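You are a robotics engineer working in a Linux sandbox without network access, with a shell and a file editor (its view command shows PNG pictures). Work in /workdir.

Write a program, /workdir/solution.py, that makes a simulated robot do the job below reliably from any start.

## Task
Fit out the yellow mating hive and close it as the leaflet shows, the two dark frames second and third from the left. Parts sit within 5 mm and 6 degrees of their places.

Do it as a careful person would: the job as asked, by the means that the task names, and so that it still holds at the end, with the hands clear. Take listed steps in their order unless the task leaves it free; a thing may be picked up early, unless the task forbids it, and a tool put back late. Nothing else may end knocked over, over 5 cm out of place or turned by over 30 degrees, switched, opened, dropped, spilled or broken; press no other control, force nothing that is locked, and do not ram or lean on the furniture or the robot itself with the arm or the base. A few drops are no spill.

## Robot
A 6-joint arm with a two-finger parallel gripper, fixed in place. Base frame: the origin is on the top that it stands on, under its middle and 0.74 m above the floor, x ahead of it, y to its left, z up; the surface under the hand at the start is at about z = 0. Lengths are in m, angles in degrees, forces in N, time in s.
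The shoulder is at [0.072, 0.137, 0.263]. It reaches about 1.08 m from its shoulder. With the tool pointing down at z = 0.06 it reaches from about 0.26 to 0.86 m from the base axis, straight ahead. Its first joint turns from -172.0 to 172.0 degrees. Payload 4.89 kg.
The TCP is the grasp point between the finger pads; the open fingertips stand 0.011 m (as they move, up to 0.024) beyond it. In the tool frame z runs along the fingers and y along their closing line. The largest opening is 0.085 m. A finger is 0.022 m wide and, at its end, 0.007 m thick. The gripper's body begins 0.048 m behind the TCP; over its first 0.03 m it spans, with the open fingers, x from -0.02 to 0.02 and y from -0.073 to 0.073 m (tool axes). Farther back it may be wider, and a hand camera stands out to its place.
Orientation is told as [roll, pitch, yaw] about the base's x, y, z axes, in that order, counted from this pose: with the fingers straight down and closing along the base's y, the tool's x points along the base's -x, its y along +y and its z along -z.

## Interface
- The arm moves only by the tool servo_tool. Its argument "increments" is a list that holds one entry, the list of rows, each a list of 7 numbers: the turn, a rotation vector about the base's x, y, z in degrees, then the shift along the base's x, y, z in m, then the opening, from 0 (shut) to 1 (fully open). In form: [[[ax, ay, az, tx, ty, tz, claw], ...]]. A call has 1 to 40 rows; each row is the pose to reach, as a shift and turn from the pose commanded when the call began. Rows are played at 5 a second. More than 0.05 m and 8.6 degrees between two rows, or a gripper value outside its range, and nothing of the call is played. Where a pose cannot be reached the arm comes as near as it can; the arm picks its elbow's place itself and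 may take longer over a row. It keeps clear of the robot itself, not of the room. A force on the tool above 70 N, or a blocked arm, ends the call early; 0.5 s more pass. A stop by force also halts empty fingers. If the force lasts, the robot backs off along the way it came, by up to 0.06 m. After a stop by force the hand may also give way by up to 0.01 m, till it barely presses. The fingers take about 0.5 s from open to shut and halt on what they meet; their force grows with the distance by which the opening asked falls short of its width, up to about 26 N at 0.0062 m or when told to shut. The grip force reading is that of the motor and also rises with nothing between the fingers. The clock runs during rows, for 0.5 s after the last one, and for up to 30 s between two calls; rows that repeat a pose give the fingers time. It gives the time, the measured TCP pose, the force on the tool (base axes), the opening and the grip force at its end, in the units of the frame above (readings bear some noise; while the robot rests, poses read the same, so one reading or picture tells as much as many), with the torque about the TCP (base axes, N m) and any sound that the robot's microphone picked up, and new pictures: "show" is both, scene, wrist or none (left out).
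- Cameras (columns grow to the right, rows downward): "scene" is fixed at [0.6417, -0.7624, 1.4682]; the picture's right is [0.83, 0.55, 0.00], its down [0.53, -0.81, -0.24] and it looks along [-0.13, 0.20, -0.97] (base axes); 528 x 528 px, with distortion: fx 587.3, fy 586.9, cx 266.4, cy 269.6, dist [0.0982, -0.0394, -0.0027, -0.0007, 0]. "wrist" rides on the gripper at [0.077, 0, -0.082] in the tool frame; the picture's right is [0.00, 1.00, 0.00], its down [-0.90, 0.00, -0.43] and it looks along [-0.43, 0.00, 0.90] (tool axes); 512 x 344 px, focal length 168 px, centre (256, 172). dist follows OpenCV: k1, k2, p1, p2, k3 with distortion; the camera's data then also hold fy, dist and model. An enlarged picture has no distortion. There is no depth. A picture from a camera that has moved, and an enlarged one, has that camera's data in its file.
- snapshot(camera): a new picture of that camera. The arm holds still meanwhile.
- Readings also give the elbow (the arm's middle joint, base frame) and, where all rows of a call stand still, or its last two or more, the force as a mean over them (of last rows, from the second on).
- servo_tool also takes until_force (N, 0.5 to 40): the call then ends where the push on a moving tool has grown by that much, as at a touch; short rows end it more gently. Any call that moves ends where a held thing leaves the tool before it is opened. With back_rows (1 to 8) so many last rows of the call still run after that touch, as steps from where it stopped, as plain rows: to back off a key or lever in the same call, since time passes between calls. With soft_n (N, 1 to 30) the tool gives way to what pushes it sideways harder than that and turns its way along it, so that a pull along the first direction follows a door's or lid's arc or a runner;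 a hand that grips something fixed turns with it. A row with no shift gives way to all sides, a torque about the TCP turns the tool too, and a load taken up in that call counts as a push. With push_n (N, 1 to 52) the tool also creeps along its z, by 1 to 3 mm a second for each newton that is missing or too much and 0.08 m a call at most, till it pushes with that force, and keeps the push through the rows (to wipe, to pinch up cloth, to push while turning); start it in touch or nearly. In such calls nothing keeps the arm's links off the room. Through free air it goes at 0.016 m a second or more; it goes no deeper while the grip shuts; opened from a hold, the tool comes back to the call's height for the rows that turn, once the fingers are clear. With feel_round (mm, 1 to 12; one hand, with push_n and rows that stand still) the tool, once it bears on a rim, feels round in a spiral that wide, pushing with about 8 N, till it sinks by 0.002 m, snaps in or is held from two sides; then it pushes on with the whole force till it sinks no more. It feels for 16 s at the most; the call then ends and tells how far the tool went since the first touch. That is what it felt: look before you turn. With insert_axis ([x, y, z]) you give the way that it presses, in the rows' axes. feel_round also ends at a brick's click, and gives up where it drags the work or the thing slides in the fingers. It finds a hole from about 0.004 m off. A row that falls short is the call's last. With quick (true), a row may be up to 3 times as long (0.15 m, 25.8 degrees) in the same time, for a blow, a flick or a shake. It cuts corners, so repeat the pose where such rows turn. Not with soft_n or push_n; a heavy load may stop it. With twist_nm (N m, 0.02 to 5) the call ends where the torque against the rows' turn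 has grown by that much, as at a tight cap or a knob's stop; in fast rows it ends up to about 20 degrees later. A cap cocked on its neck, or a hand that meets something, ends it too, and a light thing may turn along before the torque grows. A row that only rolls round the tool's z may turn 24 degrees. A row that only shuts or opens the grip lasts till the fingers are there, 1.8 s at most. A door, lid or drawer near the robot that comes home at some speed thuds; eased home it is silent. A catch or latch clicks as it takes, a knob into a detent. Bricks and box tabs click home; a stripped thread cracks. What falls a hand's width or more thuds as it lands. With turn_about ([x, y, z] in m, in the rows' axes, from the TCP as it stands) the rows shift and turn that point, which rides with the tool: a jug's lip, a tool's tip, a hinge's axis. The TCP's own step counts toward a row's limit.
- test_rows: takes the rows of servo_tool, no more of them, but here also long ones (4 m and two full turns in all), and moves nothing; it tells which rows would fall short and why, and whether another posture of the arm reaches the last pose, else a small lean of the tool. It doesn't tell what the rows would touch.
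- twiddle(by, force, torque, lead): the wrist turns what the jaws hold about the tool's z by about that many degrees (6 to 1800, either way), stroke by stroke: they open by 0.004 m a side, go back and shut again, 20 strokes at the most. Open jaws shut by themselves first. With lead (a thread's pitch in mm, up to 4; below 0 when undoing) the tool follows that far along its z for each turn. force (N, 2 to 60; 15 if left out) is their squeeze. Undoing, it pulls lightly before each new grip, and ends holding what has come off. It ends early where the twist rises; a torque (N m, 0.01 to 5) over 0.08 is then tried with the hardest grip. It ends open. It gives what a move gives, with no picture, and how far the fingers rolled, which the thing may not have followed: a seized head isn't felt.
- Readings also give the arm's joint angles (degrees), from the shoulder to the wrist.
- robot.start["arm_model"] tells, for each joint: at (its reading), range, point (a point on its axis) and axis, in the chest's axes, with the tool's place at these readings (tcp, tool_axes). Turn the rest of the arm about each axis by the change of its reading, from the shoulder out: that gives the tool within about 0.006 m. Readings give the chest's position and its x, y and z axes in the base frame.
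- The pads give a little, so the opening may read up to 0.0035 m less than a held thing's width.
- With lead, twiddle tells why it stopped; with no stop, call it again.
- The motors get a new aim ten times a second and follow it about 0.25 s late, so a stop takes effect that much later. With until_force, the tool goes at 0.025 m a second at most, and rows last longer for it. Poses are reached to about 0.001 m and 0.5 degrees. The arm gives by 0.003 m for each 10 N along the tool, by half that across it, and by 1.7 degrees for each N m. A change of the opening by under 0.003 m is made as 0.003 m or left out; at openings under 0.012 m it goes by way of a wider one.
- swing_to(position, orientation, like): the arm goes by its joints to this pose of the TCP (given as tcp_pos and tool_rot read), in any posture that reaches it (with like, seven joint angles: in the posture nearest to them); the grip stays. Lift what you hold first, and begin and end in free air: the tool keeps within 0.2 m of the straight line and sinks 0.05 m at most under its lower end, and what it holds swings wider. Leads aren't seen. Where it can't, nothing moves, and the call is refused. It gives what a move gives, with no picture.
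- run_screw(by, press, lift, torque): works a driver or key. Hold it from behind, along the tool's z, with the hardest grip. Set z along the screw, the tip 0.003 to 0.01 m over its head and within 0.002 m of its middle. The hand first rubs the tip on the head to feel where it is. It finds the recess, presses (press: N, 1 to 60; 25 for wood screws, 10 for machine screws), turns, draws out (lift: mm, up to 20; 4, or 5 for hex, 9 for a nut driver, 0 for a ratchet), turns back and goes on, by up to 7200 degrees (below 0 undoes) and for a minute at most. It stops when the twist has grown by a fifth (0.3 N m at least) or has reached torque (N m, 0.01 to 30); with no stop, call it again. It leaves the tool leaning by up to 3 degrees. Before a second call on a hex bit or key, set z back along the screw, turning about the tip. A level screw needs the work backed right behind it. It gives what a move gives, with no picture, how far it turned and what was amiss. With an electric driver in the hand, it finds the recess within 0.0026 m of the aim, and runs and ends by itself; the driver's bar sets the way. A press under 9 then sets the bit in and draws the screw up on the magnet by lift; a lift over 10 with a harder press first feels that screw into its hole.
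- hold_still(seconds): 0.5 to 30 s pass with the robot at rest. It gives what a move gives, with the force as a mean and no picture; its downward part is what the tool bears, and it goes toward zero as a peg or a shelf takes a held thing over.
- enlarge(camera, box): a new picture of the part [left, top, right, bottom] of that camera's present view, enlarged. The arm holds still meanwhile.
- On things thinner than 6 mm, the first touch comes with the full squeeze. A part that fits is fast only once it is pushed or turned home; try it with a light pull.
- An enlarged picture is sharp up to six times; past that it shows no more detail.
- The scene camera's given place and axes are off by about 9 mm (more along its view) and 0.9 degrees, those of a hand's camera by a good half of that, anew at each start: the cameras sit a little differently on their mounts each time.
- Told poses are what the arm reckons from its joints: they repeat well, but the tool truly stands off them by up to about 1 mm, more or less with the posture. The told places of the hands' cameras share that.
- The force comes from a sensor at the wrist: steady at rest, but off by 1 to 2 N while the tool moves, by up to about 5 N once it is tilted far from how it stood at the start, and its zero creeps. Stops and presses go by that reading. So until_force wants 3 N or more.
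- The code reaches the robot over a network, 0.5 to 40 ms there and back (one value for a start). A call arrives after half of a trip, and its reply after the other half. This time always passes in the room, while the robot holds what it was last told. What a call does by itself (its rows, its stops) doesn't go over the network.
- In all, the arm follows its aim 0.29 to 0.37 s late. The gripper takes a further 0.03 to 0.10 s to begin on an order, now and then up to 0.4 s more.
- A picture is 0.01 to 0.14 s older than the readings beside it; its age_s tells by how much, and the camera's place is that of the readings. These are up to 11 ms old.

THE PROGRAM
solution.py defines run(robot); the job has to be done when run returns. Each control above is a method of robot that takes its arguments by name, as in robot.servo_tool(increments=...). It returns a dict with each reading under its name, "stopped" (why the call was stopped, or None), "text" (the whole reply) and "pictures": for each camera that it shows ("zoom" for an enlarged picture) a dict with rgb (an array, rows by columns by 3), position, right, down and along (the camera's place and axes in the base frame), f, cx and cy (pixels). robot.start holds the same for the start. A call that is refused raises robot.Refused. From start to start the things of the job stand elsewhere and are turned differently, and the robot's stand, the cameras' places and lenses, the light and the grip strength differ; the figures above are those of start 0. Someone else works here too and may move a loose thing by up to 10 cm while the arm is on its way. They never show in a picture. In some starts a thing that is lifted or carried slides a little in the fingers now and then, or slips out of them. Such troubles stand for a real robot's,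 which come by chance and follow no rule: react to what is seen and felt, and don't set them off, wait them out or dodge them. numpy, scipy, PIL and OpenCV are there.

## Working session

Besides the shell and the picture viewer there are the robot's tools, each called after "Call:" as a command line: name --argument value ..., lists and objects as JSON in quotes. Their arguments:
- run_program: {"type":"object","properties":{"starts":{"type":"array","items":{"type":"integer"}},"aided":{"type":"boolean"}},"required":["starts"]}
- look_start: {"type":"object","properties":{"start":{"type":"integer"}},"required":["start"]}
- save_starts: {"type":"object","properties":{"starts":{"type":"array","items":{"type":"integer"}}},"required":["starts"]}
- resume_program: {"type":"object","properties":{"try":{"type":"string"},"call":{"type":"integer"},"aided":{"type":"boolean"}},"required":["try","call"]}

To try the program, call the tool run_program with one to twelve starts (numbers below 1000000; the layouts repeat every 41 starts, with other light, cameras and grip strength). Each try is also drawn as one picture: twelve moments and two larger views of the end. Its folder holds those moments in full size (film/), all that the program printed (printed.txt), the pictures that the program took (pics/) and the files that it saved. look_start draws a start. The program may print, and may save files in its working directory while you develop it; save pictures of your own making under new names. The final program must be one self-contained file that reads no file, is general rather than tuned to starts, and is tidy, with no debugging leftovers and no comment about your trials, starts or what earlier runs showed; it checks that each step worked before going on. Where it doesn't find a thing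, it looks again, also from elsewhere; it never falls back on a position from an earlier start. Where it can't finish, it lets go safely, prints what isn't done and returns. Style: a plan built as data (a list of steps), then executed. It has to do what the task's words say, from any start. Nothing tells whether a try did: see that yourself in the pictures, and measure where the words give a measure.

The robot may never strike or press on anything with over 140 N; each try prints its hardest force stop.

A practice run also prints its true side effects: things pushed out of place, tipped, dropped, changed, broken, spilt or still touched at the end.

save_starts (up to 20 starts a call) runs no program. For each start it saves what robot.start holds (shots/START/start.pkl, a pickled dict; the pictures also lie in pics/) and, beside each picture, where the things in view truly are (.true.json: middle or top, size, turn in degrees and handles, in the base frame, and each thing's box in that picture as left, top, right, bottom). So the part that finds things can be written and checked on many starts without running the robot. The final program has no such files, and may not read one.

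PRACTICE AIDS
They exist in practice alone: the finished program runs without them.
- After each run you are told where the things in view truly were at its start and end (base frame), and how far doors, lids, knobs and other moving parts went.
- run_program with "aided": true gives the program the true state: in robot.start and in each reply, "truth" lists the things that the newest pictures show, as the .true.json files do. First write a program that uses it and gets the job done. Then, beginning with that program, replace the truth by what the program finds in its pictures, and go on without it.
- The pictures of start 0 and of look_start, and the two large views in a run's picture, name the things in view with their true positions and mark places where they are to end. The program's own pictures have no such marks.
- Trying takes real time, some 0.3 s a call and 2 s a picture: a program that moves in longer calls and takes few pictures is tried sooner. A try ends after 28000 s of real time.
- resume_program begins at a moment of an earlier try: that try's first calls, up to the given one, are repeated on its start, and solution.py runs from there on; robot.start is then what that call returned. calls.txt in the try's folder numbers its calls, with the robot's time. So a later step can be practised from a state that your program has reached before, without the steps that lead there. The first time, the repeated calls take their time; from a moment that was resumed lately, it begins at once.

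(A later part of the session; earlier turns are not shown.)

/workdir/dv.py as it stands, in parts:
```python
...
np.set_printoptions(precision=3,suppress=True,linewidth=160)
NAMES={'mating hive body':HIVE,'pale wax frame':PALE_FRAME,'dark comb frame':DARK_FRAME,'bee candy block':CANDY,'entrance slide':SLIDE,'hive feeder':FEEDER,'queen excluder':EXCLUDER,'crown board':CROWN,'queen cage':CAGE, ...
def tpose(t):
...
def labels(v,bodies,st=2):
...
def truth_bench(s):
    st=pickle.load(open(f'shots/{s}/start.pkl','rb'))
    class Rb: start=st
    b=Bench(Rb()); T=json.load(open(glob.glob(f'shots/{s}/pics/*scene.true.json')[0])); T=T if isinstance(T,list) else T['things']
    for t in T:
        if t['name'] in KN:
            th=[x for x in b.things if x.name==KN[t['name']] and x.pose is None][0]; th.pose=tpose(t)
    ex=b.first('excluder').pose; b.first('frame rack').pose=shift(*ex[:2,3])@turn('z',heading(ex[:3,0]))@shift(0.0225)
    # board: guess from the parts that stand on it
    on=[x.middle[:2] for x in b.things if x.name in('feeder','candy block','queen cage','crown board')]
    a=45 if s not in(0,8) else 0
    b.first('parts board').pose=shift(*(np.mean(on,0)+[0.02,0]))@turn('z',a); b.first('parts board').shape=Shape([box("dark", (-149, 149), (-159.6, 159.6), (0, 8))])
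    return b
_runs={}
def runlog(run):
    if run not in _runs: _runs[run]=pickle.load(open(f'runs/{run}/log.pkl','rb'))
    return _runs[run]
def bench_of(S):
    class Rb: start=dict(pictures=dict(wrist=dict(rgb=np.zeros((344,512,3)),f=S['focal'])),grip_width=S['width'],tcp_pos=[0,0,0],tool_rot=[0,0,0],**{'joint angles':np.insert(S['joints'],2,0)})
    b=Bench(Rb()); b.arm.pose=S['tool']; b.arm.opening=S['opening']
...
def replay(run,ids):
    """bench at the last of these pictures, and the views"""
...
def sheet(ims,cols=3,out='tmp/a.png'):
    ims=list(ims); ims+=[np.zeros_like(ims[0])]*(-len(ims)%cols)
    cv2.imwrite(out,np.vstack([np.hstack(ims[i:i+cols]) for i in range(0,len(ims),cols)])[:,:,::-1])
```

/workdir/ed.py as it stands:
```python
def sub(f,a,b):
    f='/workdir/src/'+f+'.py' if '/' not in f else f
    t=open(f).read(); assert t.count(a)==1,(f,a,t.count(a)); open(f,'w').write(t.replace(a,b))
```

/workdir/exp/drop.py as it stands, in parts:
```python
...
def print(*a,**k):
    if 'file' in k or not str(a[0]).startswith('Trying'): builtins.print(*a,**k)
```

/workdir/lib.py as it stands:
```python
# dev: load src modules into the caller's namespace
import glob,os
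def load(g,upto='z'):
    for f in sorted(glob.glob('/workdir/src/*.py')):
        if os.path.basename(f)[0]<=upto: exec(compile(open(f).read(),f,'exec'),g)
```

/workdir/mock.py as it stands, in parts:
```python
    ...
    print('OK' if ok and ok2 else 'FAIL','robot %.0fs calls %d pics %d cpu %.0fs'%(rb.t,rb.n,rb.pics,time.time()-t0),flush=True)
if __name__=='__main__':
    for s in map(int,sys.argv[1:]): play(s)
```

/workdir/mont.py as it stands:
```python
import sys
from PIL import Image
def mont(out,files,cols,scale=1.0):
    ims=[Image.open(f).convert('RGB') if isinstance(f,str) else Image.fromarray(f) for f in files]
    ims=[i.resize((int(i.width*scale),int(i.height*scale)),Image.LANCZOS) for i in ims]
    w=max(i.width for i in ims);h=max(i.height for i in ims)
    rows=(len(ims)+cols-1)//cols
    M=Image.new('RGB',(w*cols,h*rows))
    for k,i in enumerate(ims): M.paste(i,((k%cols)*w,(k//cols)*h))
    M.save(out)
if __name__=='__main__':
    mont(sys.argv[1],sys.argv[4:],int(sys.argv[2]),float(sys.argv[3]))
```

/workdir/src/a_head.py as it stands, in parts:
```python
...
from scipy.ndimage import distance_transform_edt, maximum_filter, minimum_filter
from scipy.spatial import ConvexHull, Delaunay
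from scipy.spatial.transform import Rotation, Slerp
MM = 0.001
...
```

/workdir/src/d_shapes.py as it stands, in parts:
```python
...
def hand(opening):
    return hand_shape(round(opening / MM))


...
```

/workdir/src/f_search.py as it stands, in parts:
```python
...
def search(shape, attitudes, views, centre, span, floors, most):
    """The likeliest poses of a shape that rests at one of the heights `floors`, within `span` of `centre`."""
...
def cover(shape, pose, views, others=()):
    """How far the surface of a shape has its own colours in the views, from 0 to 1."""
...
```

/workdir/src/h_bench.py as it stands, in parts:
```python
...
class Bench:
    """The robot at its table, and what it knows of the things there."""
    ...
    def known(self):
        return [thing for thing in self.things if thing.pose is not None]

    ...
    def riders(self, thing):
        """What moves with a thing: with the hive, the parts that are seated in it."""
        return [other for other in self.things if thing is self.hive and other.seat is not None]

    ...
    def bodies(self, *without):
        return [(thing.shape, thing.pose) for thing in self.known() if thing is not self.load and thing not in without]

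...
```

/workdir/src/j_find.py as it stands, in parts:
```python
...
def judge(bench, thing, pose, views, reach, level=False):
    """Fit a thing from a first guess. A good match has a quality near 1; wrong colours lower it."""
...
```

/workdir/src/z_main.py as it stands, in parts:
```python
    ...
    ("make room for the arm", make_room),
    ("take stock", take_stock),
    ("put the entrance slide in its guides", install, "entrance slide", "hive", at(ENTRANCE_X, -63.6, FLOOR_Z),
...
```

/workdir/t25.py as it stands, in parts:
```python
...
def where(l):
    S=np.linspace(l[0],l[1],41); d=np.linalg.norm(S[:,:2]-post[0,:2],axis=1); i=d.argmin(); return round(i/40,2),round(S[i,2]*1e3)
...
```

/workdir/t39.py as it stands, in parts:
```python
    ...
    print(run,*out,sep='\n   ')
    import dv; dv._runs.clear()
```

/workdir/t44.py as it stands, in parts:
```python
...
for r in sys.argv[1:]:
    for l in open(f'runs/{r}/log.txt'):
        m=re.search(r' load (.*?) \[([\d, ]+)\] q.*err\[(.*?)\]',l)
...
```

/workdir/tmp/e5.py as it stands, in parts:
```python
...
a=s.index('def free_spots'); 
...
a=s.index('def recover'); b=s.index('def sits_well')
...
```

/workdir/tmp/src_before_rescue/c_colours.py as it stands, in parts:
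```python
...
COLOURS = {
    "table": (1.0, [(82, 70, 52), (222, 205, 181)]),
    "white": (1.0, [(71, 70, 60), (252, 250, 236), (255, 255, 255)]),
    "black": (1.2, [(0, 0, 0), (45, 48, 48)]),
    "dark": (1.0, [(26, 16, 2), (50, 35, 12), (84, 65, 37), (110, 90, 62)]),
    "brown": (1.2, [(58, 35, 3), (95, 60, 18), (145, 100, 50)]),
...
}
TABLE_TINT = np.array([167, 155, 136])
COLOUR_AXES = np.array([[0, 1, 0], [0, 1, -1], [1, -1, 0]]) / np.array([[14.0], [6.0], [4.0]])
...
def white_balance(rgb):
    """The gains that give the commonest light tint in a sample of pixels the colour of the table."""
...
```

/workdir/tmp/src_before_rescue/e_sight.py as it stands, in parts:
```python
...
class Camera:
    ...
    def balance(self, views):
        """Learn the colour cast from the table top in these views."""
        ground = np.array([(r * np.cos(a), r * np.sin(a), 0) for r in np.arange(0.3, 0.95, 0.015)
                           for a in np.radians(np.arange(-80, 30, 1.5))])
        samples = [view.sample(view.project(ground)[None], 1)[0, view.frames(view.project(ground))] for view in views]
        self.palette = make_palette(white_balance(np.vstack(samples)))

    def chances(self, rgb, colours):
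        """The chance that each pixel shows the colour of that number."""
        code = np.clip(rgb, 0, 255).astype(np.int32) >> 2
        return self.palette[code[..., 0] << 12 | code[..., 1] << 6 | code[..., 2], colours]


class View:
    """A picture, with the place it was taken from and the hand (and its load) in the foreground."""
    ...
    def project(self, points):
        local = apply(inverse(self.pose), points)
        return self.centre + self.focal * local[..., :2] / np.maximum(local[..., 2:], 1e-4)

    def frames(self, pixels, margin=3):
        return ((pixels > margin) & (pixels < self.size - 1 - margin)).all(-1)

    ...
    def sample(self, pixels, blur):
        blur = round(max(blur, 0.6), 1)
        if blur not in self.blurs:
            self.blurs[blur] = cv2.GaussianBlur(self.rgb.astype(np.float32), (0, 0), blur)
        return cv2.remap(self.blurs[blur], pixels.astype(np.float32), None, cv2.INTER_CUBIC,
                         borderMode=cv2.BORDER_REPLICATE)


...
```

```bash
cd /workdir && cat > t45.py <<'EOF'
from dv import *
import os
R=[]
for s in sorted(int(x) for x in os.listdir('shots')):
    st=pickle.load(open(f'shots/{s}/start.pkl','rb')); im=st['pictures']['wrist']['rgb']
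    b=Bench(type('R',(),dict(start=st))()); v=View(st['pictures']['wrist'],b.camera,[(hand(0.085),b.arm.pose)])
    g=np.array([(r*np.cos(a),r*np.sin(a),0) for r in np.arange(0.3,0.95,0.015) for a in np.radians(np.arange(-80,30,1.5))])
    px=v.project(g); c=v.sample(px[None],1)[0,v.frames(px)]
    t=c[(c[:,1]>90)&(c[:,2]>0.72*c[:,0])]; 
    hsv=cv2.cvtColor(im,cv2.COLOR_RGB2HSV); y=im[(abs(hsv[...,0].astype(int)-23)<5)&(hsv[...,1]>190)&(hsv[...,2]>100)]
    gray=cv2.cvtColor(im,cv2.COLOR_RGB2GRAY).astype(np.float32); noise=np.median(np.abs(gray-cv2.medianBlur(gray,3)))
    R.append((np.median(t[:,1]),s,np.median(t,0).astype(int),np.percentile(y,80,axis=0).astype(int) if len(y) else 0,int(gray.mean()),noise,im))
R.sort(key=lambda r:r[0])
print(np.array([r[0] for r in R]).astype(int).tolist())
for r in R[:8]+R[-10:]: print(*r[1:6])
print('R/G',np.percentile([r[2][0]/r[2][1] for r in R],[0,5,50,95,100]),'B/G',np.percentile([r[2][2]/r[2][1] for r in R],[0,5,50,95,100]))
ims=[]
for r in R[:6]+R[-6:]:
    im=cv2.resize(r[6],(384,258)); cv2.putText(im,str(r[1]),(4,16),0,0.6,(255,0,255),2); ims.append(im)
sheet(ims,4)
EOF
python t45.py
```

```text
[133, 134, 140, 145, 145, 146, 147, 147, 148, 150, 150, 150, 151, 151, 151, 152, 153, 153, 154, 154, 155, 156, 156, 156, 156, 156, 157, 157, 159, 159, 159, 159, 160, 160, 160, 161, 161, 161, 162, 162, 162, 163, 163, 164, 165, 165, 165, 166, 166, 166, 167, 167, 167, 167, 168, 168, 168, 169, 169, 169, 170, 170, 170, 170, 170, 171, 171, 171, 173, 174, 174, 174, 175, 175, 177, 178, 178, 179, 180, 181, 182, 185, 187, 188, 190, 196, 208]
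5 [151 133 113] [147 113  17] 92 1.0
1 [150 134 115] [165 129  24] 92 1.0
61 [150 140 121] [157 127  22] 98 1.0
87 [163 145 124] [171 134  22] 98 2.0
84 [159 145 127] [167 134  19] 100 1.0
43 [158 146 127] [167 137  18] 103 0.0
22 [154 147 130] [169 143  24] 101 1.0
106 [156 147 130] [155 129  29] 96 1.0
108 [196 179 153] [204 163  27] 121 1.0
88 [197 180 157] [212 172  34] 111 0.0
105 [192 181 160] [197 163  33] 118 1.0
41 [196 182 162] [178 143  19] 118 1.0
124 [197 185 161] [219 182  34] 138 1.0
128 [203 187 162] [196 157  30] 120 1.0
100 [209 188 162] [225 179  31] 132 1.0
56 [202 190 165] [215 182  39] 113 1.0
3 [216 196 167] [213 168  27] 139 1.0
53 [221 208 187] [222 183  29] 150 1.0
R/G [0.988 1.042 1.083 1.128 1.145] B/G [0.84  0.849 0.874 0.915 0.922]
```

View /workdir/tmp/a.png

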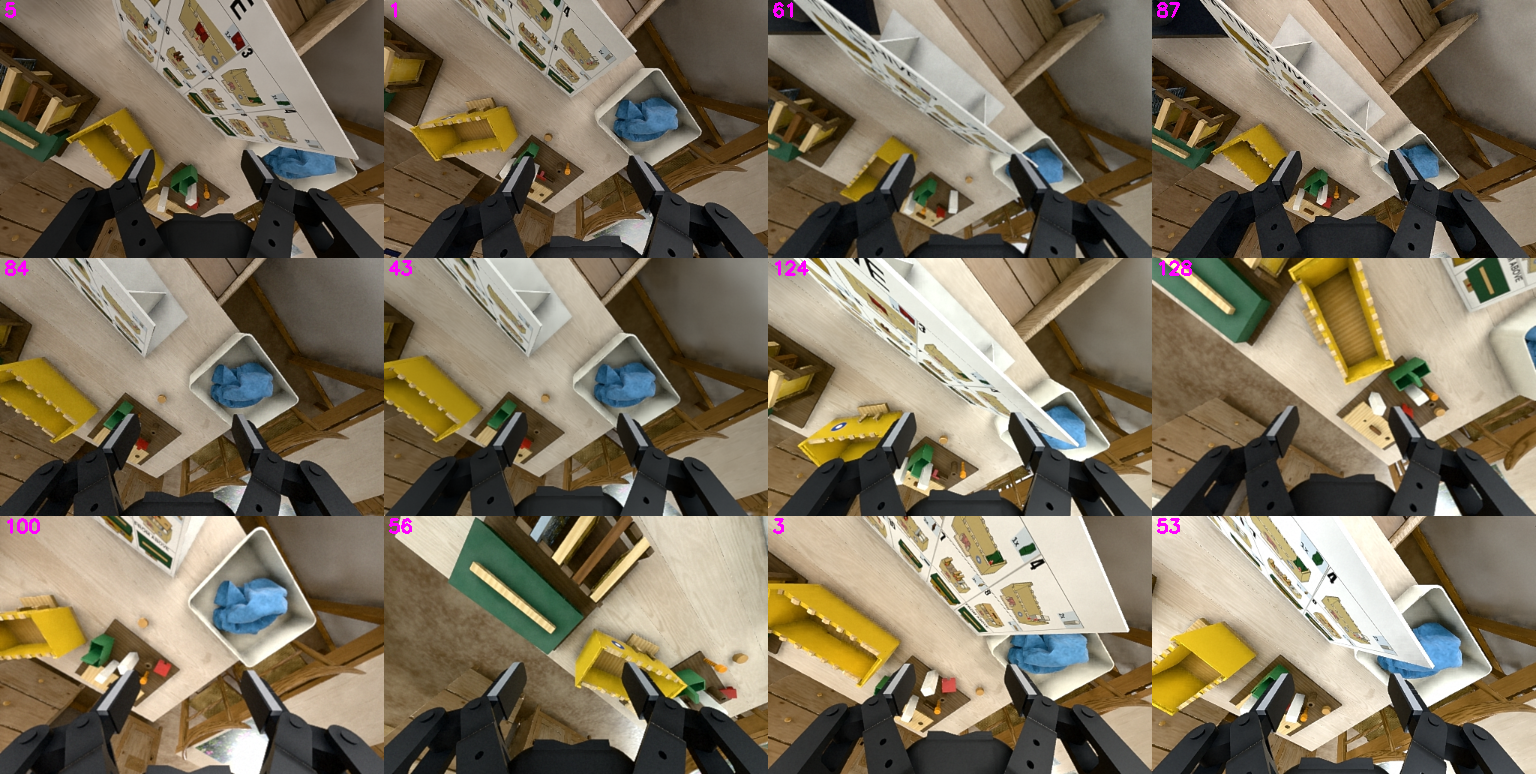

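```bash
cd /workdir && cat > t46.py <<'EOF'
# colours by class in a run, along brightness
from dv import *
def collect(r,step=3):
    L=runlog(r)[0]; C={}
    first=[s['n'] for s in runlog(r)[1] if s['step']==3][0]
    for i in [i for i,l in enumerate(L) if l['state']['n']>first][::step]:
        b,V=replay(r,[i]); v=V[0]; B=[(t.shape,t.pose) for t in b.known() if t is not b.load and t.name not in('leaflet','basin','parts board','frame rack')]
        lab,who,up,G,rgb=labels(v,B,4)
        ok=(minimum_filter(lab,3)==maximum_filter(lab,3))&(lab>=0)&(who<len(B))
        for k in np.unique(lab[ok]): C.setdefault(list(COLOURS)[k],[]).append(rgb[ok&(lab==k)])
    return {k:np.vstack(v) for k,v in C.items()}
if __name__=='__main__':
  for r in sys.argv[1:]:
    C=collect(r); pickle.dump(C,open(f'tmp/col_{r}.pkl','wb')); print(r,runlog(r)[1][-1]['gains'])
    for k in('pale','yellow','wax','white','pine','green','brown','blue','red','cork','orange'):
        if k not in C: continue
        c=C[k][np.argsort(C[k].sum(1))]; n=len(c)
        print('  %-7s'%k,n,[np.median(c[int(n*a):int(n*(a+0.02))+1],0).astype(int).tolist() for a in(0.05,0.25,0.5,0.75,0.9,0.97)])
EOF
python t46.py 031_start53 028_start25 028_start5
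```

```text
031_start53 [1.018 1.    0.97 ]
  pale    44492 [[115, 86, 20], [169, 131, 54], [234, 203, 140], [254, 229, 165], [255, 247, 181], [255, 255, 198]]
  yellow  28528 [[116, 90, 1], [171, 136, 6], [207, 169, 22], [240, 200, 35], [255, 230, 48], [255, 247, 61]]
  wax     2295 [[115, 102, 28], [167, 135, 29], [190, 159, 54], [200, 180, 88], [219, 199, 103], [242, 223, 128]]
  white   7785 [[124, 119, 104], [205, 196, 178], [244, 239, 223], [255, 255, 255], [255, 255, 255], [255, 255, 255]]
  pine    9976 [[19, 54, 20], [33, 69, 34], [65, 115, 86], [80, 129, 101], [91, 135, 111], [108, 144, 125]]
  green   3047 [[0, 26, 2], [5, 55, 19], [40, 95, 42], [58, 117, 62], [89, 164, 110], [100, 181, 122]]
  brown   4874 [[106, 69, 16], [125, 84, 33], [137, 93, 40], [149, 102, 46], [160, 112, 54], [172, 127, 84]]
  blue    2939 [[11, 18, 16], [47, 55, 54], [114, 123, 124], [185, 206, 222], [197, 219, 234], [203, 224, 239]]
  red     3186 [[149, 40, 10], [184, 47, 20], [193, 53, 34], [207, 56, 37], [214, 70, 52], [215, 84, 72]]
  cork    64 [[105, 72, 14], [114, 79, 20], [167, 127, 60], [217, 169, 95], [219, 171, 98], [220, 173, 99]]
  orange  358 [[54, 23, 0], [128, 83, 11], [190, 120, 8], [254, 183, 24], [255, 185, 26], [255, 186, 47]]
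028_start25 [1.    1.    0.994]
  pale    38652 [[81, 58, 9], [130, 103, 54], [187, 161, 109], [201, 175, 123], [209, 184, 134], [219, 194, 144]]
  yellow  15923 [[61, 46, 0], [116, 91, 3], [155, 126, 10], [180, 148, 20], [194, 159, 29], [210, 174, 39]]
  wax     1267 [[61, 43, 0], [75, 66, 12], [112, 95, 24], [128, 113, 47], [144, 127, 57], [157, 143, 76]]
  white   6073 [[90, 86, 74], [170, 165, 152], [214, 212, 201], [225, 223, 212], [233, 231, 220], [238, 236, 227]]
  pine    7764 [[16, 41, 19], [34, 69, 46], [43, 80, 57], [51, 86, 64], [57, 91, 70], [83, 107, 91]]
  green   2920 [[0, 9, 0], [1, 24, 2], [24, 56, 17], [39, 87, 41], [60, 121, 76], [67, 129, 82]]
  brown   3450 [[69, 42, 4], [90, 58, 19], [100, 66, 24], [108, 72, 31], [116, 79, 35], [117, 85, 56]]
  blue    2374 [[13, 17, 14], [41, 43, 39], [95, 100, 101], [135, 148, 157], [142, 156, 166], [146, 160, 169]]
  red     1353 [[110, 21, 3], [125, 30, 6], [139, 32, 13], [143, 36, 17], [152, 43, 31], [153, 50, 42]]
  cork    190 [[134, 100, 48], [164, 127, 70], [166, 128, 71], [167, 129, 73], [174, 136, 81], [189, 150, 90]]
  orange  374 [[136, 83, 10], [201, 126, 14], [225, 143, 14], [227, 144, 15], [229, 146, 21], [250, 165, 70]]
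028_start5 [0.959 1.    1.018]
  pale    40509 [[72, 49, 9], [108, 79, 31], [165, 136, 90], [189, 158, 110], [202, 170, 121], [214, 181, 132]]
  yellow  18174 [[70, 49, 0], [114, 85, 2], [147, 113, 9], [164, 126, 17], [183, 144, 25], [199, 159, 42]]
  wax     2759 [[52, 36, 1], [92, 67, 2], [115, 87, 9], [131, 101, 21], [145, 114, 35], [159, 129, 52]]
  white   4166 [[60, 55, 44], [165, 155, 141], [191, 179, 163], [204, 193, 177], [207, 197, 182], [223, 211, 196]]
  pine    9539 [[8, 27, 5], [49, 57, 33], [48, 76, 55], [55, 82, 61], [61, 87, 66], [77, 90, 72]]
  green   2925 [[1, 7, 0], [1, 19, 1], [19, 44, 12], [46, 78, 37], [60, 104, 63], [63, 112, 70]]
  brown   3809 [[62, 35, 2], [84, 52, 16], [94, 58, 22], [102, 65, 28], [110, 71, 31], [118, 85, 61]]
  blue    2798 [[16, 17, 13], [38, 40, 37], [75, 76, 75], [120, 124, 124], [130, 136, 140], [138, 144, 147]]
  red     2077 [[129, 27, 7], [156, 35, 19], [136, 53, 34], [170, 42, 24], [172, 46, 31], [184, 49, 34]]
  cork    700 [[112, 80, 34], [160, 119, 66], [169, 126, 71], [172, 128, 73], [181, 135, 78], [191, 142, 83]]
  orange  585 [[53, 19, 0], [140, 81, 2], [185, 111, 16], [202, 123, 17], [204, 125, 19], [201, 133, 71]]
```

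```bash
cd /workdir && cp -r src tmp/src_old && cat > t47.py <<'EOF'
# table brightness in the views that balance() gets
from dv import *
for r in sorted(x.split('/')[1] for x in glob.glob('runs/0[23][1-9]_*/log.pkl')):
    if r[:3] not in('021','022','023','028','031'): continue
    try: b,V=replay(r,list(range(8)))
    except Exception: continue
    _runs.clear()
    ground = np.array([(q * np.cos(a), q * np.sin(a), 0) for q in np.arange(0.3, 0.95, 0.015) for a in np.radians(np.arange(-80, 30, 1.5))])
    rgb=np.vstack([v.sample(v.project(ground)[None], 1)[0, v.frames(v.project(ground))] for v in V])
    g=white_balance(rgb); light=rgb[(rgb[:,1]>90)&(rgb.min(1)>50)]; w=np.log(TABLE_TINT/light); w-=w[:,[1]]
    t=light[((w-np.log(g))**2).sum(1)<0.03**2]
    print(r,len(t),np.percentile(t[:,1],[25,50,75]).round(),end=' | ')
EOF
sed -i 's/^_runs={}/_runs={}; __all__=None; del __all__/' dv.py; sed -i 's/    _runs.clear()/    import dv; dv._runs.clear()/' t47.py; python t47.py
```

```text
021_start10 4431 [178. 194. 202.] | 021_start11 5304 [160. 171. 184.] | 021_start4 5594 [159. 168. 176.] | 021_start6 5801 [152. 160. 171.] | 021_start7 4488 [149. 161. 172.] | 021_start9 3804 [169. 175. 184.] | 022_start12 4232 [164. 174. 184.] | 022_start13 4689 [172. 180. 190.] | 022_start14 5486 [146. 157. 168.] | 022_start15 3999 [160. 167. 173.] | 022_start16 3865 [168. 181. 193.] | 022_start19 3958 [163. 174. 184.] | 023_start0 3925 [141. 153. 169.] | 023_start17 3965 [161. 169. 178.] | 023_start18 4439 [150. 161. 172.] | 023_start20 4557 [129. 139. 150.] | 023_start21 4048 [151. 163. 173.] | 023_start22 4608 [156. 164. 173.] | 028_start0 3892 [142. 153. 170.] | 028_start23 4403 [156. 169. 180.] | 028_start24 3113 [182. 195. 207.] | 028_start25 4804 [159. 171. 184.] | 028_start5 3884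 [147. 158. 168.] | 028_start8 4603 [164. 174. 185.] | 031_start24 3084 [182. 196. 208.] | 031_start26 5655 [170. 182. 196.] | 031_start53 4417 [207. 217. 226.] | 031_start54 4079 [157. 169. 180.] | 031_start55 4550 [179. 189. 199.] | 031_start56 4463 [199. 209. 221.] | 
```

```bash
cd /workdir && cat > tmp/e61.py <<'EOF'
from ed import sub
t=open('src/c_colours.py').read()
t=t[:t.index('TABLE_TINT =')]+'''TABLE_COLOUR = np.array([183, 170, 149])
COLOUR_AXES = np.array([[0, 1, 0], [0, 1, -1], [1, -1, 0]]) / np.array([[14.0], [6.0], [4.0]])


def white_balance(rgb):
    """The gains that turn the commonest light tint in a sample of pixels into the colour of the table."""
    wanted = np.log(TABLE_COLOUR / rgb[(rgb[:, 1] > 100) & (rgb.max(1) < 254) & (rgb.min(1) > 55)])
    tints = wanted - wanted[:, [1]]
    trials = np.array([(r, 0, b) for r, b in itertools.product(np.arange(-0.12, 0.12, 0.006), repeat=2)])
    votes = [np.exp(-((tints - trial) ** 2).sum(1) / 0.02 ** 2).sum() + 1 for trial in trials]
    tint = trials[np.argmax(votes * np.exp(-(trials ** 2).sum(1) / 0.14 ** 2))]
    exposure = np.median([0, *wanted[np.linalg.norm(tints - tint, axis=1) < 0.03, 1]])
    return np.exp(tint + np.clip(exposure, -0.35, 0.3))


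def make_palette(gains):
    """For 64 levels of red, green and blue: the chance that a pixel shows each of the colours."""
    levels = np.arange(64) * 4 + 1.5
    seen = np.stack(np.meshgrid(levels, levels, levels, indexing="ij"), -1).reshape(-1, 3) * gains
    like = np.zeros((len(seen), len(COLOURS)), np.float32)
    for number, (scatter, shades) in enumerate(COLOURS.values()):
        line = np.vstack([np.linspace(a, b, 60) for a, b in zip(shades, shades[1:])]).clip(0, levels[-1] * gains)
        miss = KDTree(line @ COLOUR_AXES.T).query(seen @ COLOUR_AXES.T, distance_upper_bound=8 * scatter)[0]
        like[:, number] = (1 + miss ** 2 / (3 * scatter ** 2)) ** -2.5
    second, best = np.sort(like, axis=1)[:, -2:, None].transpose(1, 0, 2)
    return like / (like + 0.5 * np.where(like == best, second, best) + 0.02)
'''
open('src/c_colours.py','w').write(t)
sub('c_colours','[(71, 70, 60), (252, 250, 236), (255, 255, 255)]','[(71, 70, 60), (252, 250, 236), (300, 298, 282)]')
sub('a_head','import ConvexHull, Delaunay','import ConvexHull, Delaunay, KDTree')
EOF
PYTHONPATH=. python tmp/e61.py; cat lib.py; cat > t48.py <<'EOF'
# judge() qualities on logged looks; argv: src dir, scale, runs
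import sys,os; SRC=sys.argv[1]; os.environ['SRC']=SRC
from dv import *
import dv
K=float(sys.argv[2]); Q={}
for r in sys.argv[3:]:
    def rp(ids):
        b,V=replay(r,ids)
        for v in V: v.rgb=np.clip(v.rgb*K+0.5,0,255).astype(np.uint8)
        return b,V
    mp=dv.make_palette; dv.make_palette=lambda g:None
    n=int(re.search(r'recognise hive \[(\d+),',open(f'runs/{r}/log.txt').read().split('take stock')[1]).group(1))
    b,V=rp(list(range(8))+list(range(n,n+4))); dv.make_palette=mp; t0=time.time(); b.camera.balance(V); pal=b.camera.palette; dt=time.time()-t0; dv.make_palette=lambda g:None
    q={}
    for l in open(f'runs/{r}/log.txt').read().split('STEP 3')[1].split('\n'):
        m=re.search(r' recognise (.*?) \[([\d, ]+)\] \w+ q \[.*?\] \[(.*?)\]',l)
        if not m: continue
        b,V=rp([int(x) for x in m.group(2).split(',')]); b.camera.palette=pal
        mid=np.array(m.group(3).split(),float)*MM; t=min([t for t in b.known() if t.name==m.group(1)],key=lambda t:np.linalg.norm(t.middle-mid))
        if np.linalg.norm(t.middle-mid)>0.004 or t.seat is not None: continue
        q.setdefault(t.name,[]).append(judge(b,t,t.pose,V,0.005).quality)
    dv.make_palette=mp; dv._runs.clear()
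    print('%-12s'%r,' '.join('%s %.2f/%.2f'%(k.replace('entrance ','').replace('queen ','')[:4],np.mean(v),np.min(v)) for k,v in sorted(q.items())),'%.1fs'%dt,flush=True)
EOF
sed -i "s#glob.glob('/workdir/src/\*.py')#glob.glob('/workdir/'+os.environ.get('SRC','src')+'/*.py')#; 1i import os" lib.py; cat lib.py
```

```text
# dev: load src modules into the caller's namespace
import glob,os
def load(g,upto='z'):
    for f in sorted(glob.glob('/workdir/src/*.py')):
        if os.path.basename(f)[0]<=upto: exec(compile(open(f).read(),f,'exec'),g)
import os
# dev: load src modules into the caller's namespace
import glob,os
def load(g,upto='z'):
    for f in sorted(glob.glob('/workdir/'+os.environ.get('SRC','src')+'/*.py')):
        if os.path.basename(f)[0]<=upto: exec(compile(open(f).read(),f,'exec'),g)
```

```bash
cd /workdir && R="031_start53 031_start56 023_start20 028_start0 031_start55 028_start25"; echo OLD; python t48.py tmp/src_old 1 $R; echo NEW; python t48.py src 1 $R; echo NEW dark; python t48.py src 0.78 028_start25 028_start0;  echo NEW bright; python t48.py src 1.35 028_start25 028_start0
```

```text
OLD
031_start53  cand 1.02/0.89 crow 0.99/0.99 dark 1.16/0.82 slid 1.20/1.10 excl 1.40/1.24 feed 1.21/1.11 hive 1.07/0.53 pale 0.74/0.38 cage 0.83/0.83 0.7s
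031_start56  cand 1.07/0.84 cork 1.19/1.16 crow 1.12/1.04 dark 1.56/1.24 slid 1.14/1.10 excl 1.47/1.40 feed 1.13/1.02 hive 1.26/0.68 pale 1.23/1.05 cage 0.99/0.80 roof 0.87/0.58 1.1s
023_start20  cand 1.03/0.81 cork 0.83/0.79 crow 1.19/1.18 dark 1.38/1.19 slid 1.13/1.07 excl 1.27/1.25 feed 0.94/0.91 hive 0.97/0.66 leaf 0.94/0.92 pale 1.27/0.99 cage 0.83/0.78 roof 1.07/1.04 1.0s
028_start0   cand 1.05/0.84 cork 1.05/0.90 crow 1.23/1.20 dark 1.49/1.32 slid 1.11/0.96 excl 1.37/1.31 feed 1.27/1.26 hive 1.21/0.79 pale 1.36/1.10 cage 0.83/0.75 roof 1.24/1.22 1.2s
031_start55  cand 1.18/1.06 cork 1.13/1.11 crow 1.23/1.17 dark 1.60/1.47 slid 1.32/1.25 excl 1.42/1.33 feed 1.22/1.15 hive 1.30/0.78 pale 1.37/1.13 cage 0.88/0.85 roof 1.13/1.08 1.1s
028_start25  cand 1.16/0.91 cork 1.05/1.03 crow 1.23/1.21 dark 1.37/0.98 slid 1.17/1.16 excl 1.41/1.25 feed 1.28/1.26 hive 1.26/1.03 leaf 1.15/1.10 pale 1.41/1.11 cage 0.95/0.91 roof 1.17/1.08 1.1s
NEW
031_start53  cand 1.00/0.87 crow 1.22/1.22 dark 1.53/1.24 slid 1.28/1.18 excl 1.45/1.30 feed 1.21/1.07 hive 1.26/1.02 pale 1.26/1.10 cage 0.98/0.98 1.1s
031_start56  cand 1.05/0.86 cork 1.08/1.04 crow 1.20/1.18 dark 1.58/1.38 slid 1.20/1.12 excl 1.41/1.36 feed 0.97/0.86 hive 1.07/0.53 pale 1.40/1.12 cage 1.04/0.88 roof 1.18/1.10 1.5s
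023_start20  cand 1.02/0.83 cork 0.98/0.97 crow 1.15/1.15 dark 1.30/1.16 slid 1.10/1.05 excl 1.31/1.28 feed 1.15/1.14 hive 1.20/0.84 leaf 1.06/1.05 pale 1.18/1.03 cage 0.74/0.70 roof 1.18/1.14 1.2s
028_start0   cand 1.08/0.87 cork 1.12/0.97 crow 1.22/1.21 dark 1.49/1.30 slid 1.08/0.95 excl 1.39/1.35 feed 1.31/1.29 hive 1.32/0.87 pale 1.27/1.06 cage 0.79/0.75 roof 1.16/1.15 1.3s
031_start55  cand 1.18/1.06 cork 1.07/1.05 crow 1.21/1.17 dark 1.60/1.44 slid 1.32/1.26 excl 1.40/1.31 feed 1.14/1.06 hive 1.19/0.71 pale 1.41/1.15 cage 0.95/0.93 roof 1.21/1.19 1.5s
028_start25  cand 1.15/0.90 cork 1.05/1.02 crow 1.23/1.20 dark 1.38/1.00 slid 1.17/1.16 excl 1.41/1.25 feed 1.28/1.26 hive 1.26/1.03 leaf 1.19/1.14 pale 1.41/1.11 cage 0.95/0.91 roof 1.17/1.08 1.4s
NEW dark
028_start25  cand 1.16/0.89 cork 1.01/1.00 crow 1.22/1.20 dark 1.33/0.89 slid 1.13/1.12 excl 1.44/1.31 feed 1.25/1.25 hive 1.26/1.04 leaf 1.14/1.08 pale 1.41/1.11 cage 0.92/0.87 roof 1.17/1.10 0.9s
028_start0   cand 1.06/0.85 cork 1.05/0.88 crow 1.22/1.18 dark 1.36/1.20 slid 1.08/0.95 excl 1.36/1.31 feed 1.26/1.25 hive 1.29/0.86 pale 1.36/1.08 cage 0.79/0.72 roof 1.20/1.19 1.1s
NEW bright
028_start25  cand 1.10/0.88 cork 1.14/1.11 crow 1.22/1.19 dark 1.37/1.10 slid 1.19/1.18 excl 1.38/1.17 feed 1.30/1.26 hive 1.15/0.93 leaf 1.06/1.05 pale 1.36/1.01 cage 0.92/0.90 roof 1.16/1.12 1.7s
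028_start0   cand 1.10/0.94 cork 1.15/0.98 crow 1.24/1.23 dark 1.49/1.24 slid 1.09/0.97 excl 1.37/1.33 feed 1.32/1.26 hive 1.25/0.80 pale 1.05/0.68 cage 0.74/0.71 roof 1.13/1.11 1.5s
```

```bash
cd /workdir && python t46.py 031_start56 031_start55 023_start20 2>&1 | grep -E '^0|yellow|pale|orange|green'; cat > t49.py <<'EOF'
from dv import *
import dv
ims=[]
for r in sys.argv[1:]:
    n=int(re.search(r'recognise hive \[(\d+),',open(f'runs/{r}/log.txt').read().split('take stock')[1]).group(1))
    G=[]; mp=make_palette; dv.make_palette=lambda g:G.append(g)
    b,V=replay(r,list(range(8))+list(range(n,n+4))); b.camera.balance(V); pal=mp(G[-1]); print(r,G[-1])
    q=[]
    for l in open(f'runs/{r}/log.txt').read().split('STEP 3')[1].split('\n'):
        m=re.search(r' recognise hive \[([\d, ]+)\]',l)
        if not m: continue
        b,V=replay(r,[int(x) for x in m.group(1).split(',')]); b.camera.palette=pal; t=b.hive
        q.append((judge(b,t,t.pose,V,0.005).quality,cover(t.looks,t.pose,V,b.bodies(t,*b.riders(t))),V))
    dv.make_palette=mp; q.sort(key=lambda x:x[0]); print([('%.2f/%.2f'%x[:2]) for x in q[:6]])
    for v in q[0][2][:2]:
        ch=b.camera.chances(v.rgb,list(COLOURS).index('yellow')); cp=b.camera.chances(v.rgb,list(COLOURS).index('pale'))
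        ims+=[cv2.resize(v.rgb,(384,258)),cv2.resize((np.dstack([ch,ch,cp])*255).astype(np.uint8),(384,258))]
sheet(ims,4)
EOF
python t49.py 031_start56 031_start55 023_start20 028_start0
```

```text
031_start56 [1.024 1.    0.994]
  pale    37667 [[86, 64, 10], [138, 110, 47], [209, 183, 124], [230, 205, 145], [243, 219, 158], [254, 231, 171]]
  yellow  20030 [[79, 63, 1], [144, 117, 7], [182, 151, 20], [203, 170, 32], [229, 193, 47], [246, 210, 50]]
  green   2379 [[0, 9, 0], [1, 28, 2], [28, 54, 14], [69, 133, 80], [77, 146, 95], [84, 157, 103]]
  orange  451 [[123, 72, 0], [210, 136, 20], [244, 160, 30], [251, 166, 23], [254, 167, 26], [255, 178, 54]]
031_start55 [1.081 1.    0.953]
  pale    41940 [[75, 60, 10], [123, 102, 44], [182, 170, 122], [203, 193, 144], [217, 208, 159], [236, 228, 178]]
  yellow  22955 [[77, 66, 1], [133, 115, 8], [162, 143, 19], [182, 162, 28], [196, 175, 39], [214, 193, 51]]
  green   2713 [[0, 12, 0], [1, 24, 2], [24, 49, 11], [40, 96, 53], [64, 134, 92], [70, 144, 100]]
  orange  487 [[116, 79, 6], [208, 145, 20], [239, 167, 44], [243, 171, 48], [246, 173, 51], [246, 185, 101]]
023_start20 [0.97  1.    1.037]
  pale    31814 [[80, 56, 9], [120, 89, 34], [180, 150, 98], [191, 162, 110], [199, 171, 119], [205, 177, 126]]
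  yellow  18201 [[64, 49, 0], [123, 93, 2], [160, 126, 14], [182, 146, 25], [195, 157, 30], [203, 163, 33]]
  green   2131 [[0, 5, 0], [2, 15, 1], [4, 39, 13], [51, 94, 56], [64, 117, 73], [69, 121, 77]]
  orange  621 [[145, 90, 10], [191, 117, 11], [207, 128, 17], [223, 139, 27], [225, 141, 29], [221, 142, 50]]
031_start56 [0.831 0.811 0.801]
['0.53/0.60', '0.79/0.55', '0.83/0.60', '0.98/0.59', '1.00/0.62', '1.00/0.61']
031_start55 [0.99  0.916 0.873]
['0.71/0.59', '0.97/0.61', '1.05/0.83', '1.06/0.82', '1.07/0.67', '1.08/0.67']
023_start20 [1.156 1.192 1.235]
['0.84/0.64', '0.99/0.66', '1.00/0.67', '1.06/0.71', '1.08/0.67', '1.08/0.68']
028_start0 [1.137 1.124 1.104]
['0.87/0.63', '0.92/0.78', '1.02/0.61', '1.08/0.80', '1.22/0.66', '1.23/0.61']
```

View /workdir/tmp/a.png

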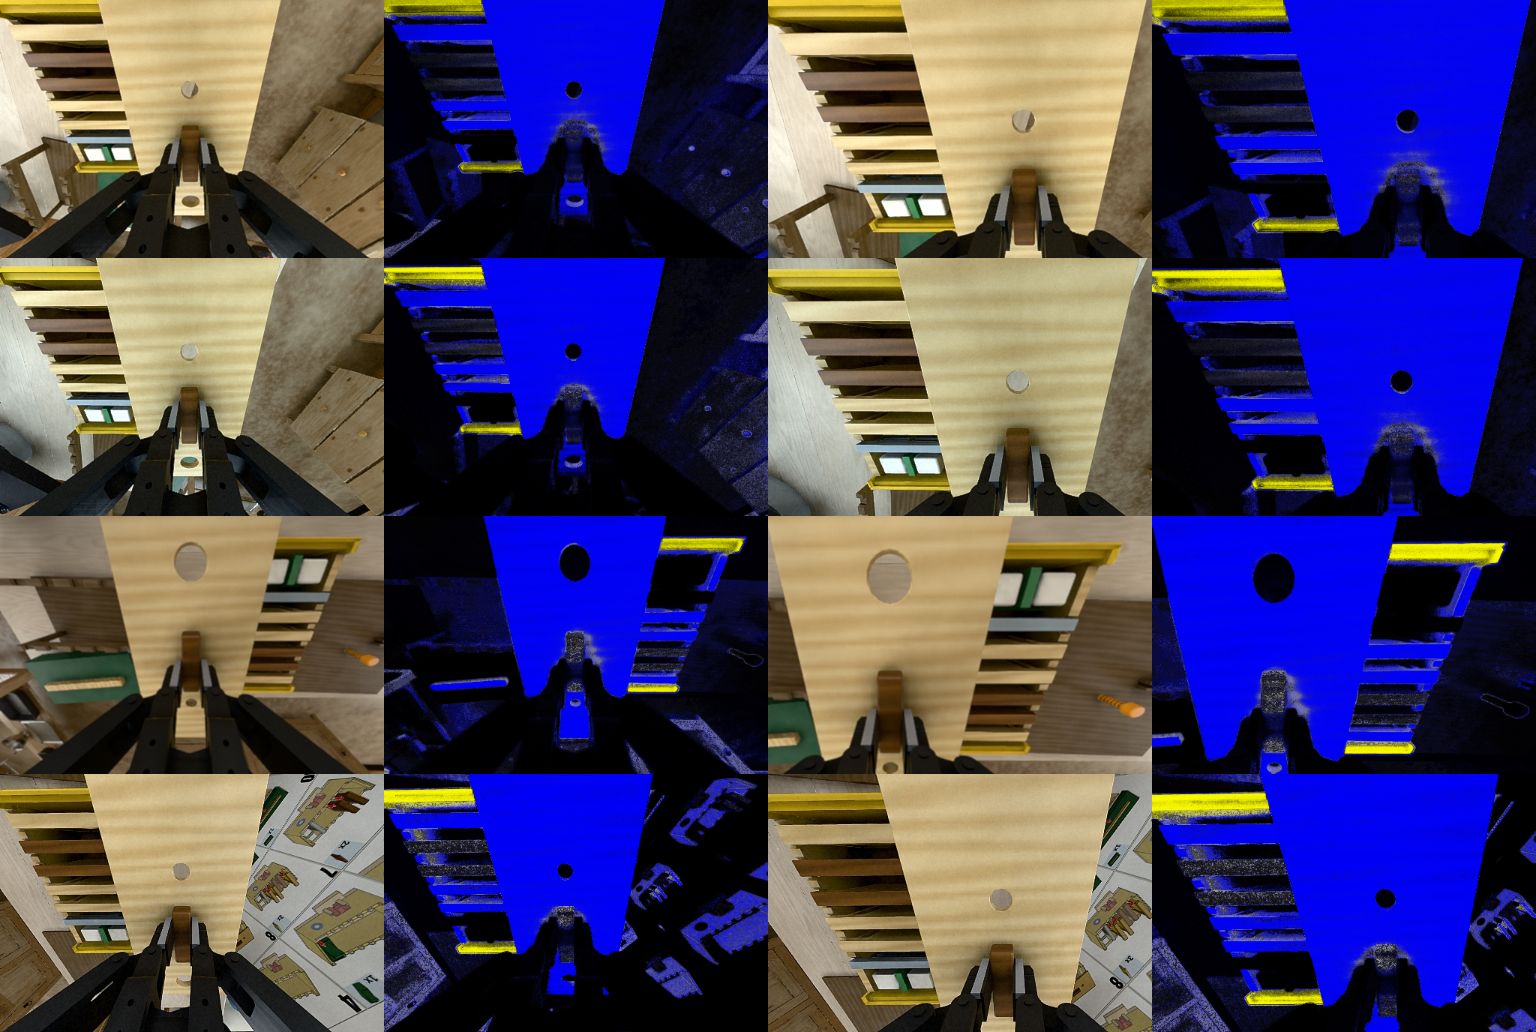

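```bash
cd /workdir && cat > t50.py <<'EOF'
# normalised colours over many runs
from t46 import *
import dv
A={}
for r in sys.argv[1:]:
    n=int(re.search(r'recognise hive \[(\d+),',open(f'runs/{r}/log.txt').read().split('take stock')[1]).group(1))
    G=[]; dv.make_palette=lambda g:G.append(g)
    b,V=replay(r,list(range(8))+list(range(n,n+4))); b.camera.balance(V); g=G[-1]
    C=collect(r,4); dv._runs.clear()
    A[r]={k:c[c.max(1)<253]*g for k,c in C.items()}
pickle.dump(A,open('tmp/cols.pkl','wb'))
EOF
timeout 580 python t50.py 031_start24 031_start26 031_start53 031_start54 031_start55 031_start56 028_start0 028_start5 028_start8 028_start23 028_start25 023_start17 023_start18 023_start20 023_start21 023_start22 021_start4 021_start6 021_start7 021_start10
cat > t51.py <<'EOF'
from dv import *
A=pickle.load(open('tmp/cols.pkl','rb'))
for k in('pale','yellow','wax','white','pine','green','brown','comb','blue','red','cork','orange'):
    sc,sh=COLOURS[k]; sh=np.array(sh,float); print(k,sc,sh.astype(int).tolist())
    allc=np.vstack([a[k] for a in A.values() if k in a]); edges=np.percentile(allc[:,1],[2,12,30,50,70,88,98])
    for lo,hi in zip(edges,edges[1:]):
        M=np.array([np.median(a[k][(a[k][:,1]>lo)&(a[k][:,1]<=hi)],0) for a in A.values() if k in a and ((a[k][:,1]>lo)&(a[k][:,1]<=hi)).sum()>8])
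        m=np.median(M,0); ref=[np.interp(m[1],sh[:,1],sh[:,i]) for i in range(3)]
        print('    ',m.round().astype(int),'ref',np.round(ref).astype(int),'sd R-G %.1f G-B %.1f'%(np.std(M[:,0]-M[:,1]),np.std(M[:,1]-M[:,2])))
EOF
python t51.py
```

```text
pale 1.3 [[62, 45, 6], [108, 80, 24], [143, 112, 52], [170, 145, 97], [250, 220, 158]]
     [86 63 14] ref [86 63 15] sd R-G 1.1 G-B 2.6
     [115  88  31] ref [117  88  31] sd R-G 1.5 G-B 3.3
     [152 122  73] ref [152 122  66] sd R-G 3.4 G-B 5.8
     [191 166 113] ref [192 166 114] sd R-G 1.0 G-B 1.5
     [207 181 127] ref [209 181 126] sd R-G 1.7 G-B 2.0
     [223 196 142] ref [224 196 138] sd R-G 4.7 G-B 2.1
yellow 1.5 [[82, 58, 1], [140, 108, 6], [190, 152, 20], [230, 192, 48]]
     [88 66  1] ref [91 66  2] sd R-G 1.4 G-B 1.8
     [124  96   3] ref [127  96   5] sd R-G 1.1 G-B 1.5
     [152 122  10] ref [156 122  10] sd R-G 1.4 G-B 2.7
     [171 139  17] ref [175 139  16] sd R-G 1.2 G-B 3.7
     [187 154  25] ref [192 154  21] sd R-G 1.2 G-B 3.6
     [205 169  34] ref [207 169  32] sd R-G 1.3 G-B 5.0
wax 1.6 [[71, 55, 3], [132, 105, 17], [173, 143, 50]]
     [59 42  1] ref [71 55  3] sd R-G 2.4 G-B 4.8
     [80 66  5] ref [85 66  6] sd R-G 3.4 G-B 7.6
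     [115  93  12] ref [117  93  14] sd R-G 2.9 G-B 6.8
     [130 108  25] ref [135 108  19] sd R-G 2.7 G-B 5.8
     [147 125  46] ref [153 125  34] sd R-G 3.6 G-B 8.3
     [166 147  71] ref [173 143  50] sd R-G 3.1 G-B 6.0
white 1.0 [[71, 70, 60], [252, 250, 236], [300, 298, 282]]
     [87 82 71] ref [83 82 72] sd R-G 2.9 G-B 4.0
     [166 161 146] ref [163 161 149] sd R-G 1.9 G-B 1.9
     [195 190 174] ref [192 190 177] sd R-G 1.5 G-B 2.0
     [215 212 198] ref [214 212 199] sd R-G 1.3 G-B 1.9
     [230 227 214] ref [229 227 214] sd R-G 0.9 G-B 0.9
     [244 242 228] ref [244 242 228] sd R-G 0.8 G-B 1.2
pine 1.3 [[12, 30, 5], [33, 64, 38], [53, 90, 66], [102, 127, 112]]
     [12 34  8] ref [15 34  9] sd R-G 3.8 G-B 1.6
     [32 57 31] ref [29 57 31] sd R-G 3.6 G-B 2.5
     [42 77 54] ref [43 77 52] sd R-G 1.7 G-B 1.9
     [49 85 62] ref [49 85 61] sd R-G 2.6 G-B 1.6
     [56 92 69] ref [56 92 69] sd R-G 2.3 G-B 1.5
     [ 65 100  77] ref [ 66 100  78] sd R-G 4.7 G-B 1.9
green 1.5 [[0, 10, 0], [0, 27, 4], [28, 69, 27], [74, 132, 86]]
     [ 2 10  0] ref [ 0 10  0] sd R-G 1.3 G-B 1.1
     [ 3 20  1] ref [ 0 20  2] sd R-G 3.4 G-B 2.3
     [12 40  7] ref [ 9 40 11] sd R-G 4.1 G-B 2.9
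     [30 70 28] ref [29 70 28] sd R-G 5.1 G-B 4.6
     [ 52 102  57] ref [ 52 102  58] sd R-G 3.2 G-B 3.0
     [ 67 125  81] ref [ 69 125  79] sd R-G 3.4 G-B 2.8
brown 1.2 [[58, 35, 3], [95, 60, 18], [145, 100, 50]]
     [69 42  5] ref [68 42  7] sd R-G 1.4 G-B 1.7
     [88 57 18] ref [91 57 16] sd R-G 1.0 G-B 1.8
     [99 65 24] ref [101  65  22] sd R-G 1.2 G-B 1.5
     [107  71  29] ref [109  71  27] sd R-G 1.0 G-B 1.5
     [115  78  34] ref [117  78  32] sd R-G 1.2 G-B 1.3
     [124  85  42] ref [126  85  38] sd R-G 2.6 G-B 6.0
comb 1.0 [[31, 16, 0], [73, 51, 13]]
     [28 15  0] ref [31 16  0] sd R-G 1.3 G-B 0.6
     [36 21  0] ref [37 21  2] sd R-G 1.6 G-B 0.4
     [45 27  0] ref [44 27  4] sd R-G 1.6 G-B 0.7
     [56 34  1] ref [52 34  7] sd R-G 1.6 G-B 1.0
     [69 43  4] ref [64 43 10] sd R-G 2.0 G-B 1.5
     [85 60 21] ref [73 51 13] sd R-G 4.1 G-B 10.4
blue 1.3 [[28, 33, 30], [70, 76, 76], [146, 161, 168], [181, 197, 203]]
     [17 19 12] ref [28 33 30] sd R-G 3.6 G-B 4.2
     [35 37 29] ref [32 37 34] sd R-G 3.5 G-B 4.9
     [66 68 65] ref [62 68 67] sd R-G 2.5 G-B 4.1
     [112 120 120] ref [109 120 123] sd R-G 2.3 G-B 2.8
     [138 149 155] ref [136 149 155] sd R-G 1.1 G-B 1.2
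     [150 164 170] ref [149 164 171] sd R-G 1.2 G-B 1.5
red 3.5 [[80, 14, 2], [148, 39, 21], [173, 54, 40], [186, 91, 86]]
     [110  24   4] ref [106  24   9] sd R-G 9.9 G-B 1.6
     [127  30   8] ref [124  30  14] sd R-G 7.5 G-B 2.8
     [143  36  15] ref [139  36  19] sd R-G 4.9 G-B 3.1
     [162  42  25] ref [153  42  25] sd R-G 8.6 G-B 3.3
     [177  49  34] ref [164  49  33] sd R-G 10.6 G-B 4.7
     [171  71  59] ref [179  71  61] sd R-G 13.9 G-B 11.0
cork 1.2 [[127, 95, 43], [153, 120, 68], [180, 140, 81], [203, 157, 90]]
     [122  88  36] ref [127  95  43] sd R-G 1.8 G-B 3.2
     [156 120  64] ref [153 120  68] sd R-G 1.3 G-B 2.2
     [172 134  75] ref [171 134  77] sd R-G 1.4 G-B 1.7
     [177 137  78] ref [176 137  79] sd R-G 1.4 G-B 2.1
     [185 145  84] ref [186 145  83] sd R-G 1.3 G-B 1.2
     [193 152  90] ref [196 152  87] sd R-G 1.5 G-B 1.1
orange 1.8 [[48, 22, 0], [135, 86, 9], [209, 133, 19], [250, 170, 35]]
     [109  67   2] ref [109  67   6] sd R-G 8.5 G-B 8.3
     [169 107   8] ref [168 107  13] sd R-G 2.4 G-B 4.4
     [197 125  13] ref [196 125  17] sd R-G 1.7 G-B 4.3
     [209 134  20] ref [210 134  19] sd R-G 3.3 G-B 10.8
     [224 145  26] ref [222 145  24] sd R-G 5.0 G-B 17.5
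     [236 155  45] ref [233 155  29] sd R-G 4.1 G-B 19.7
```

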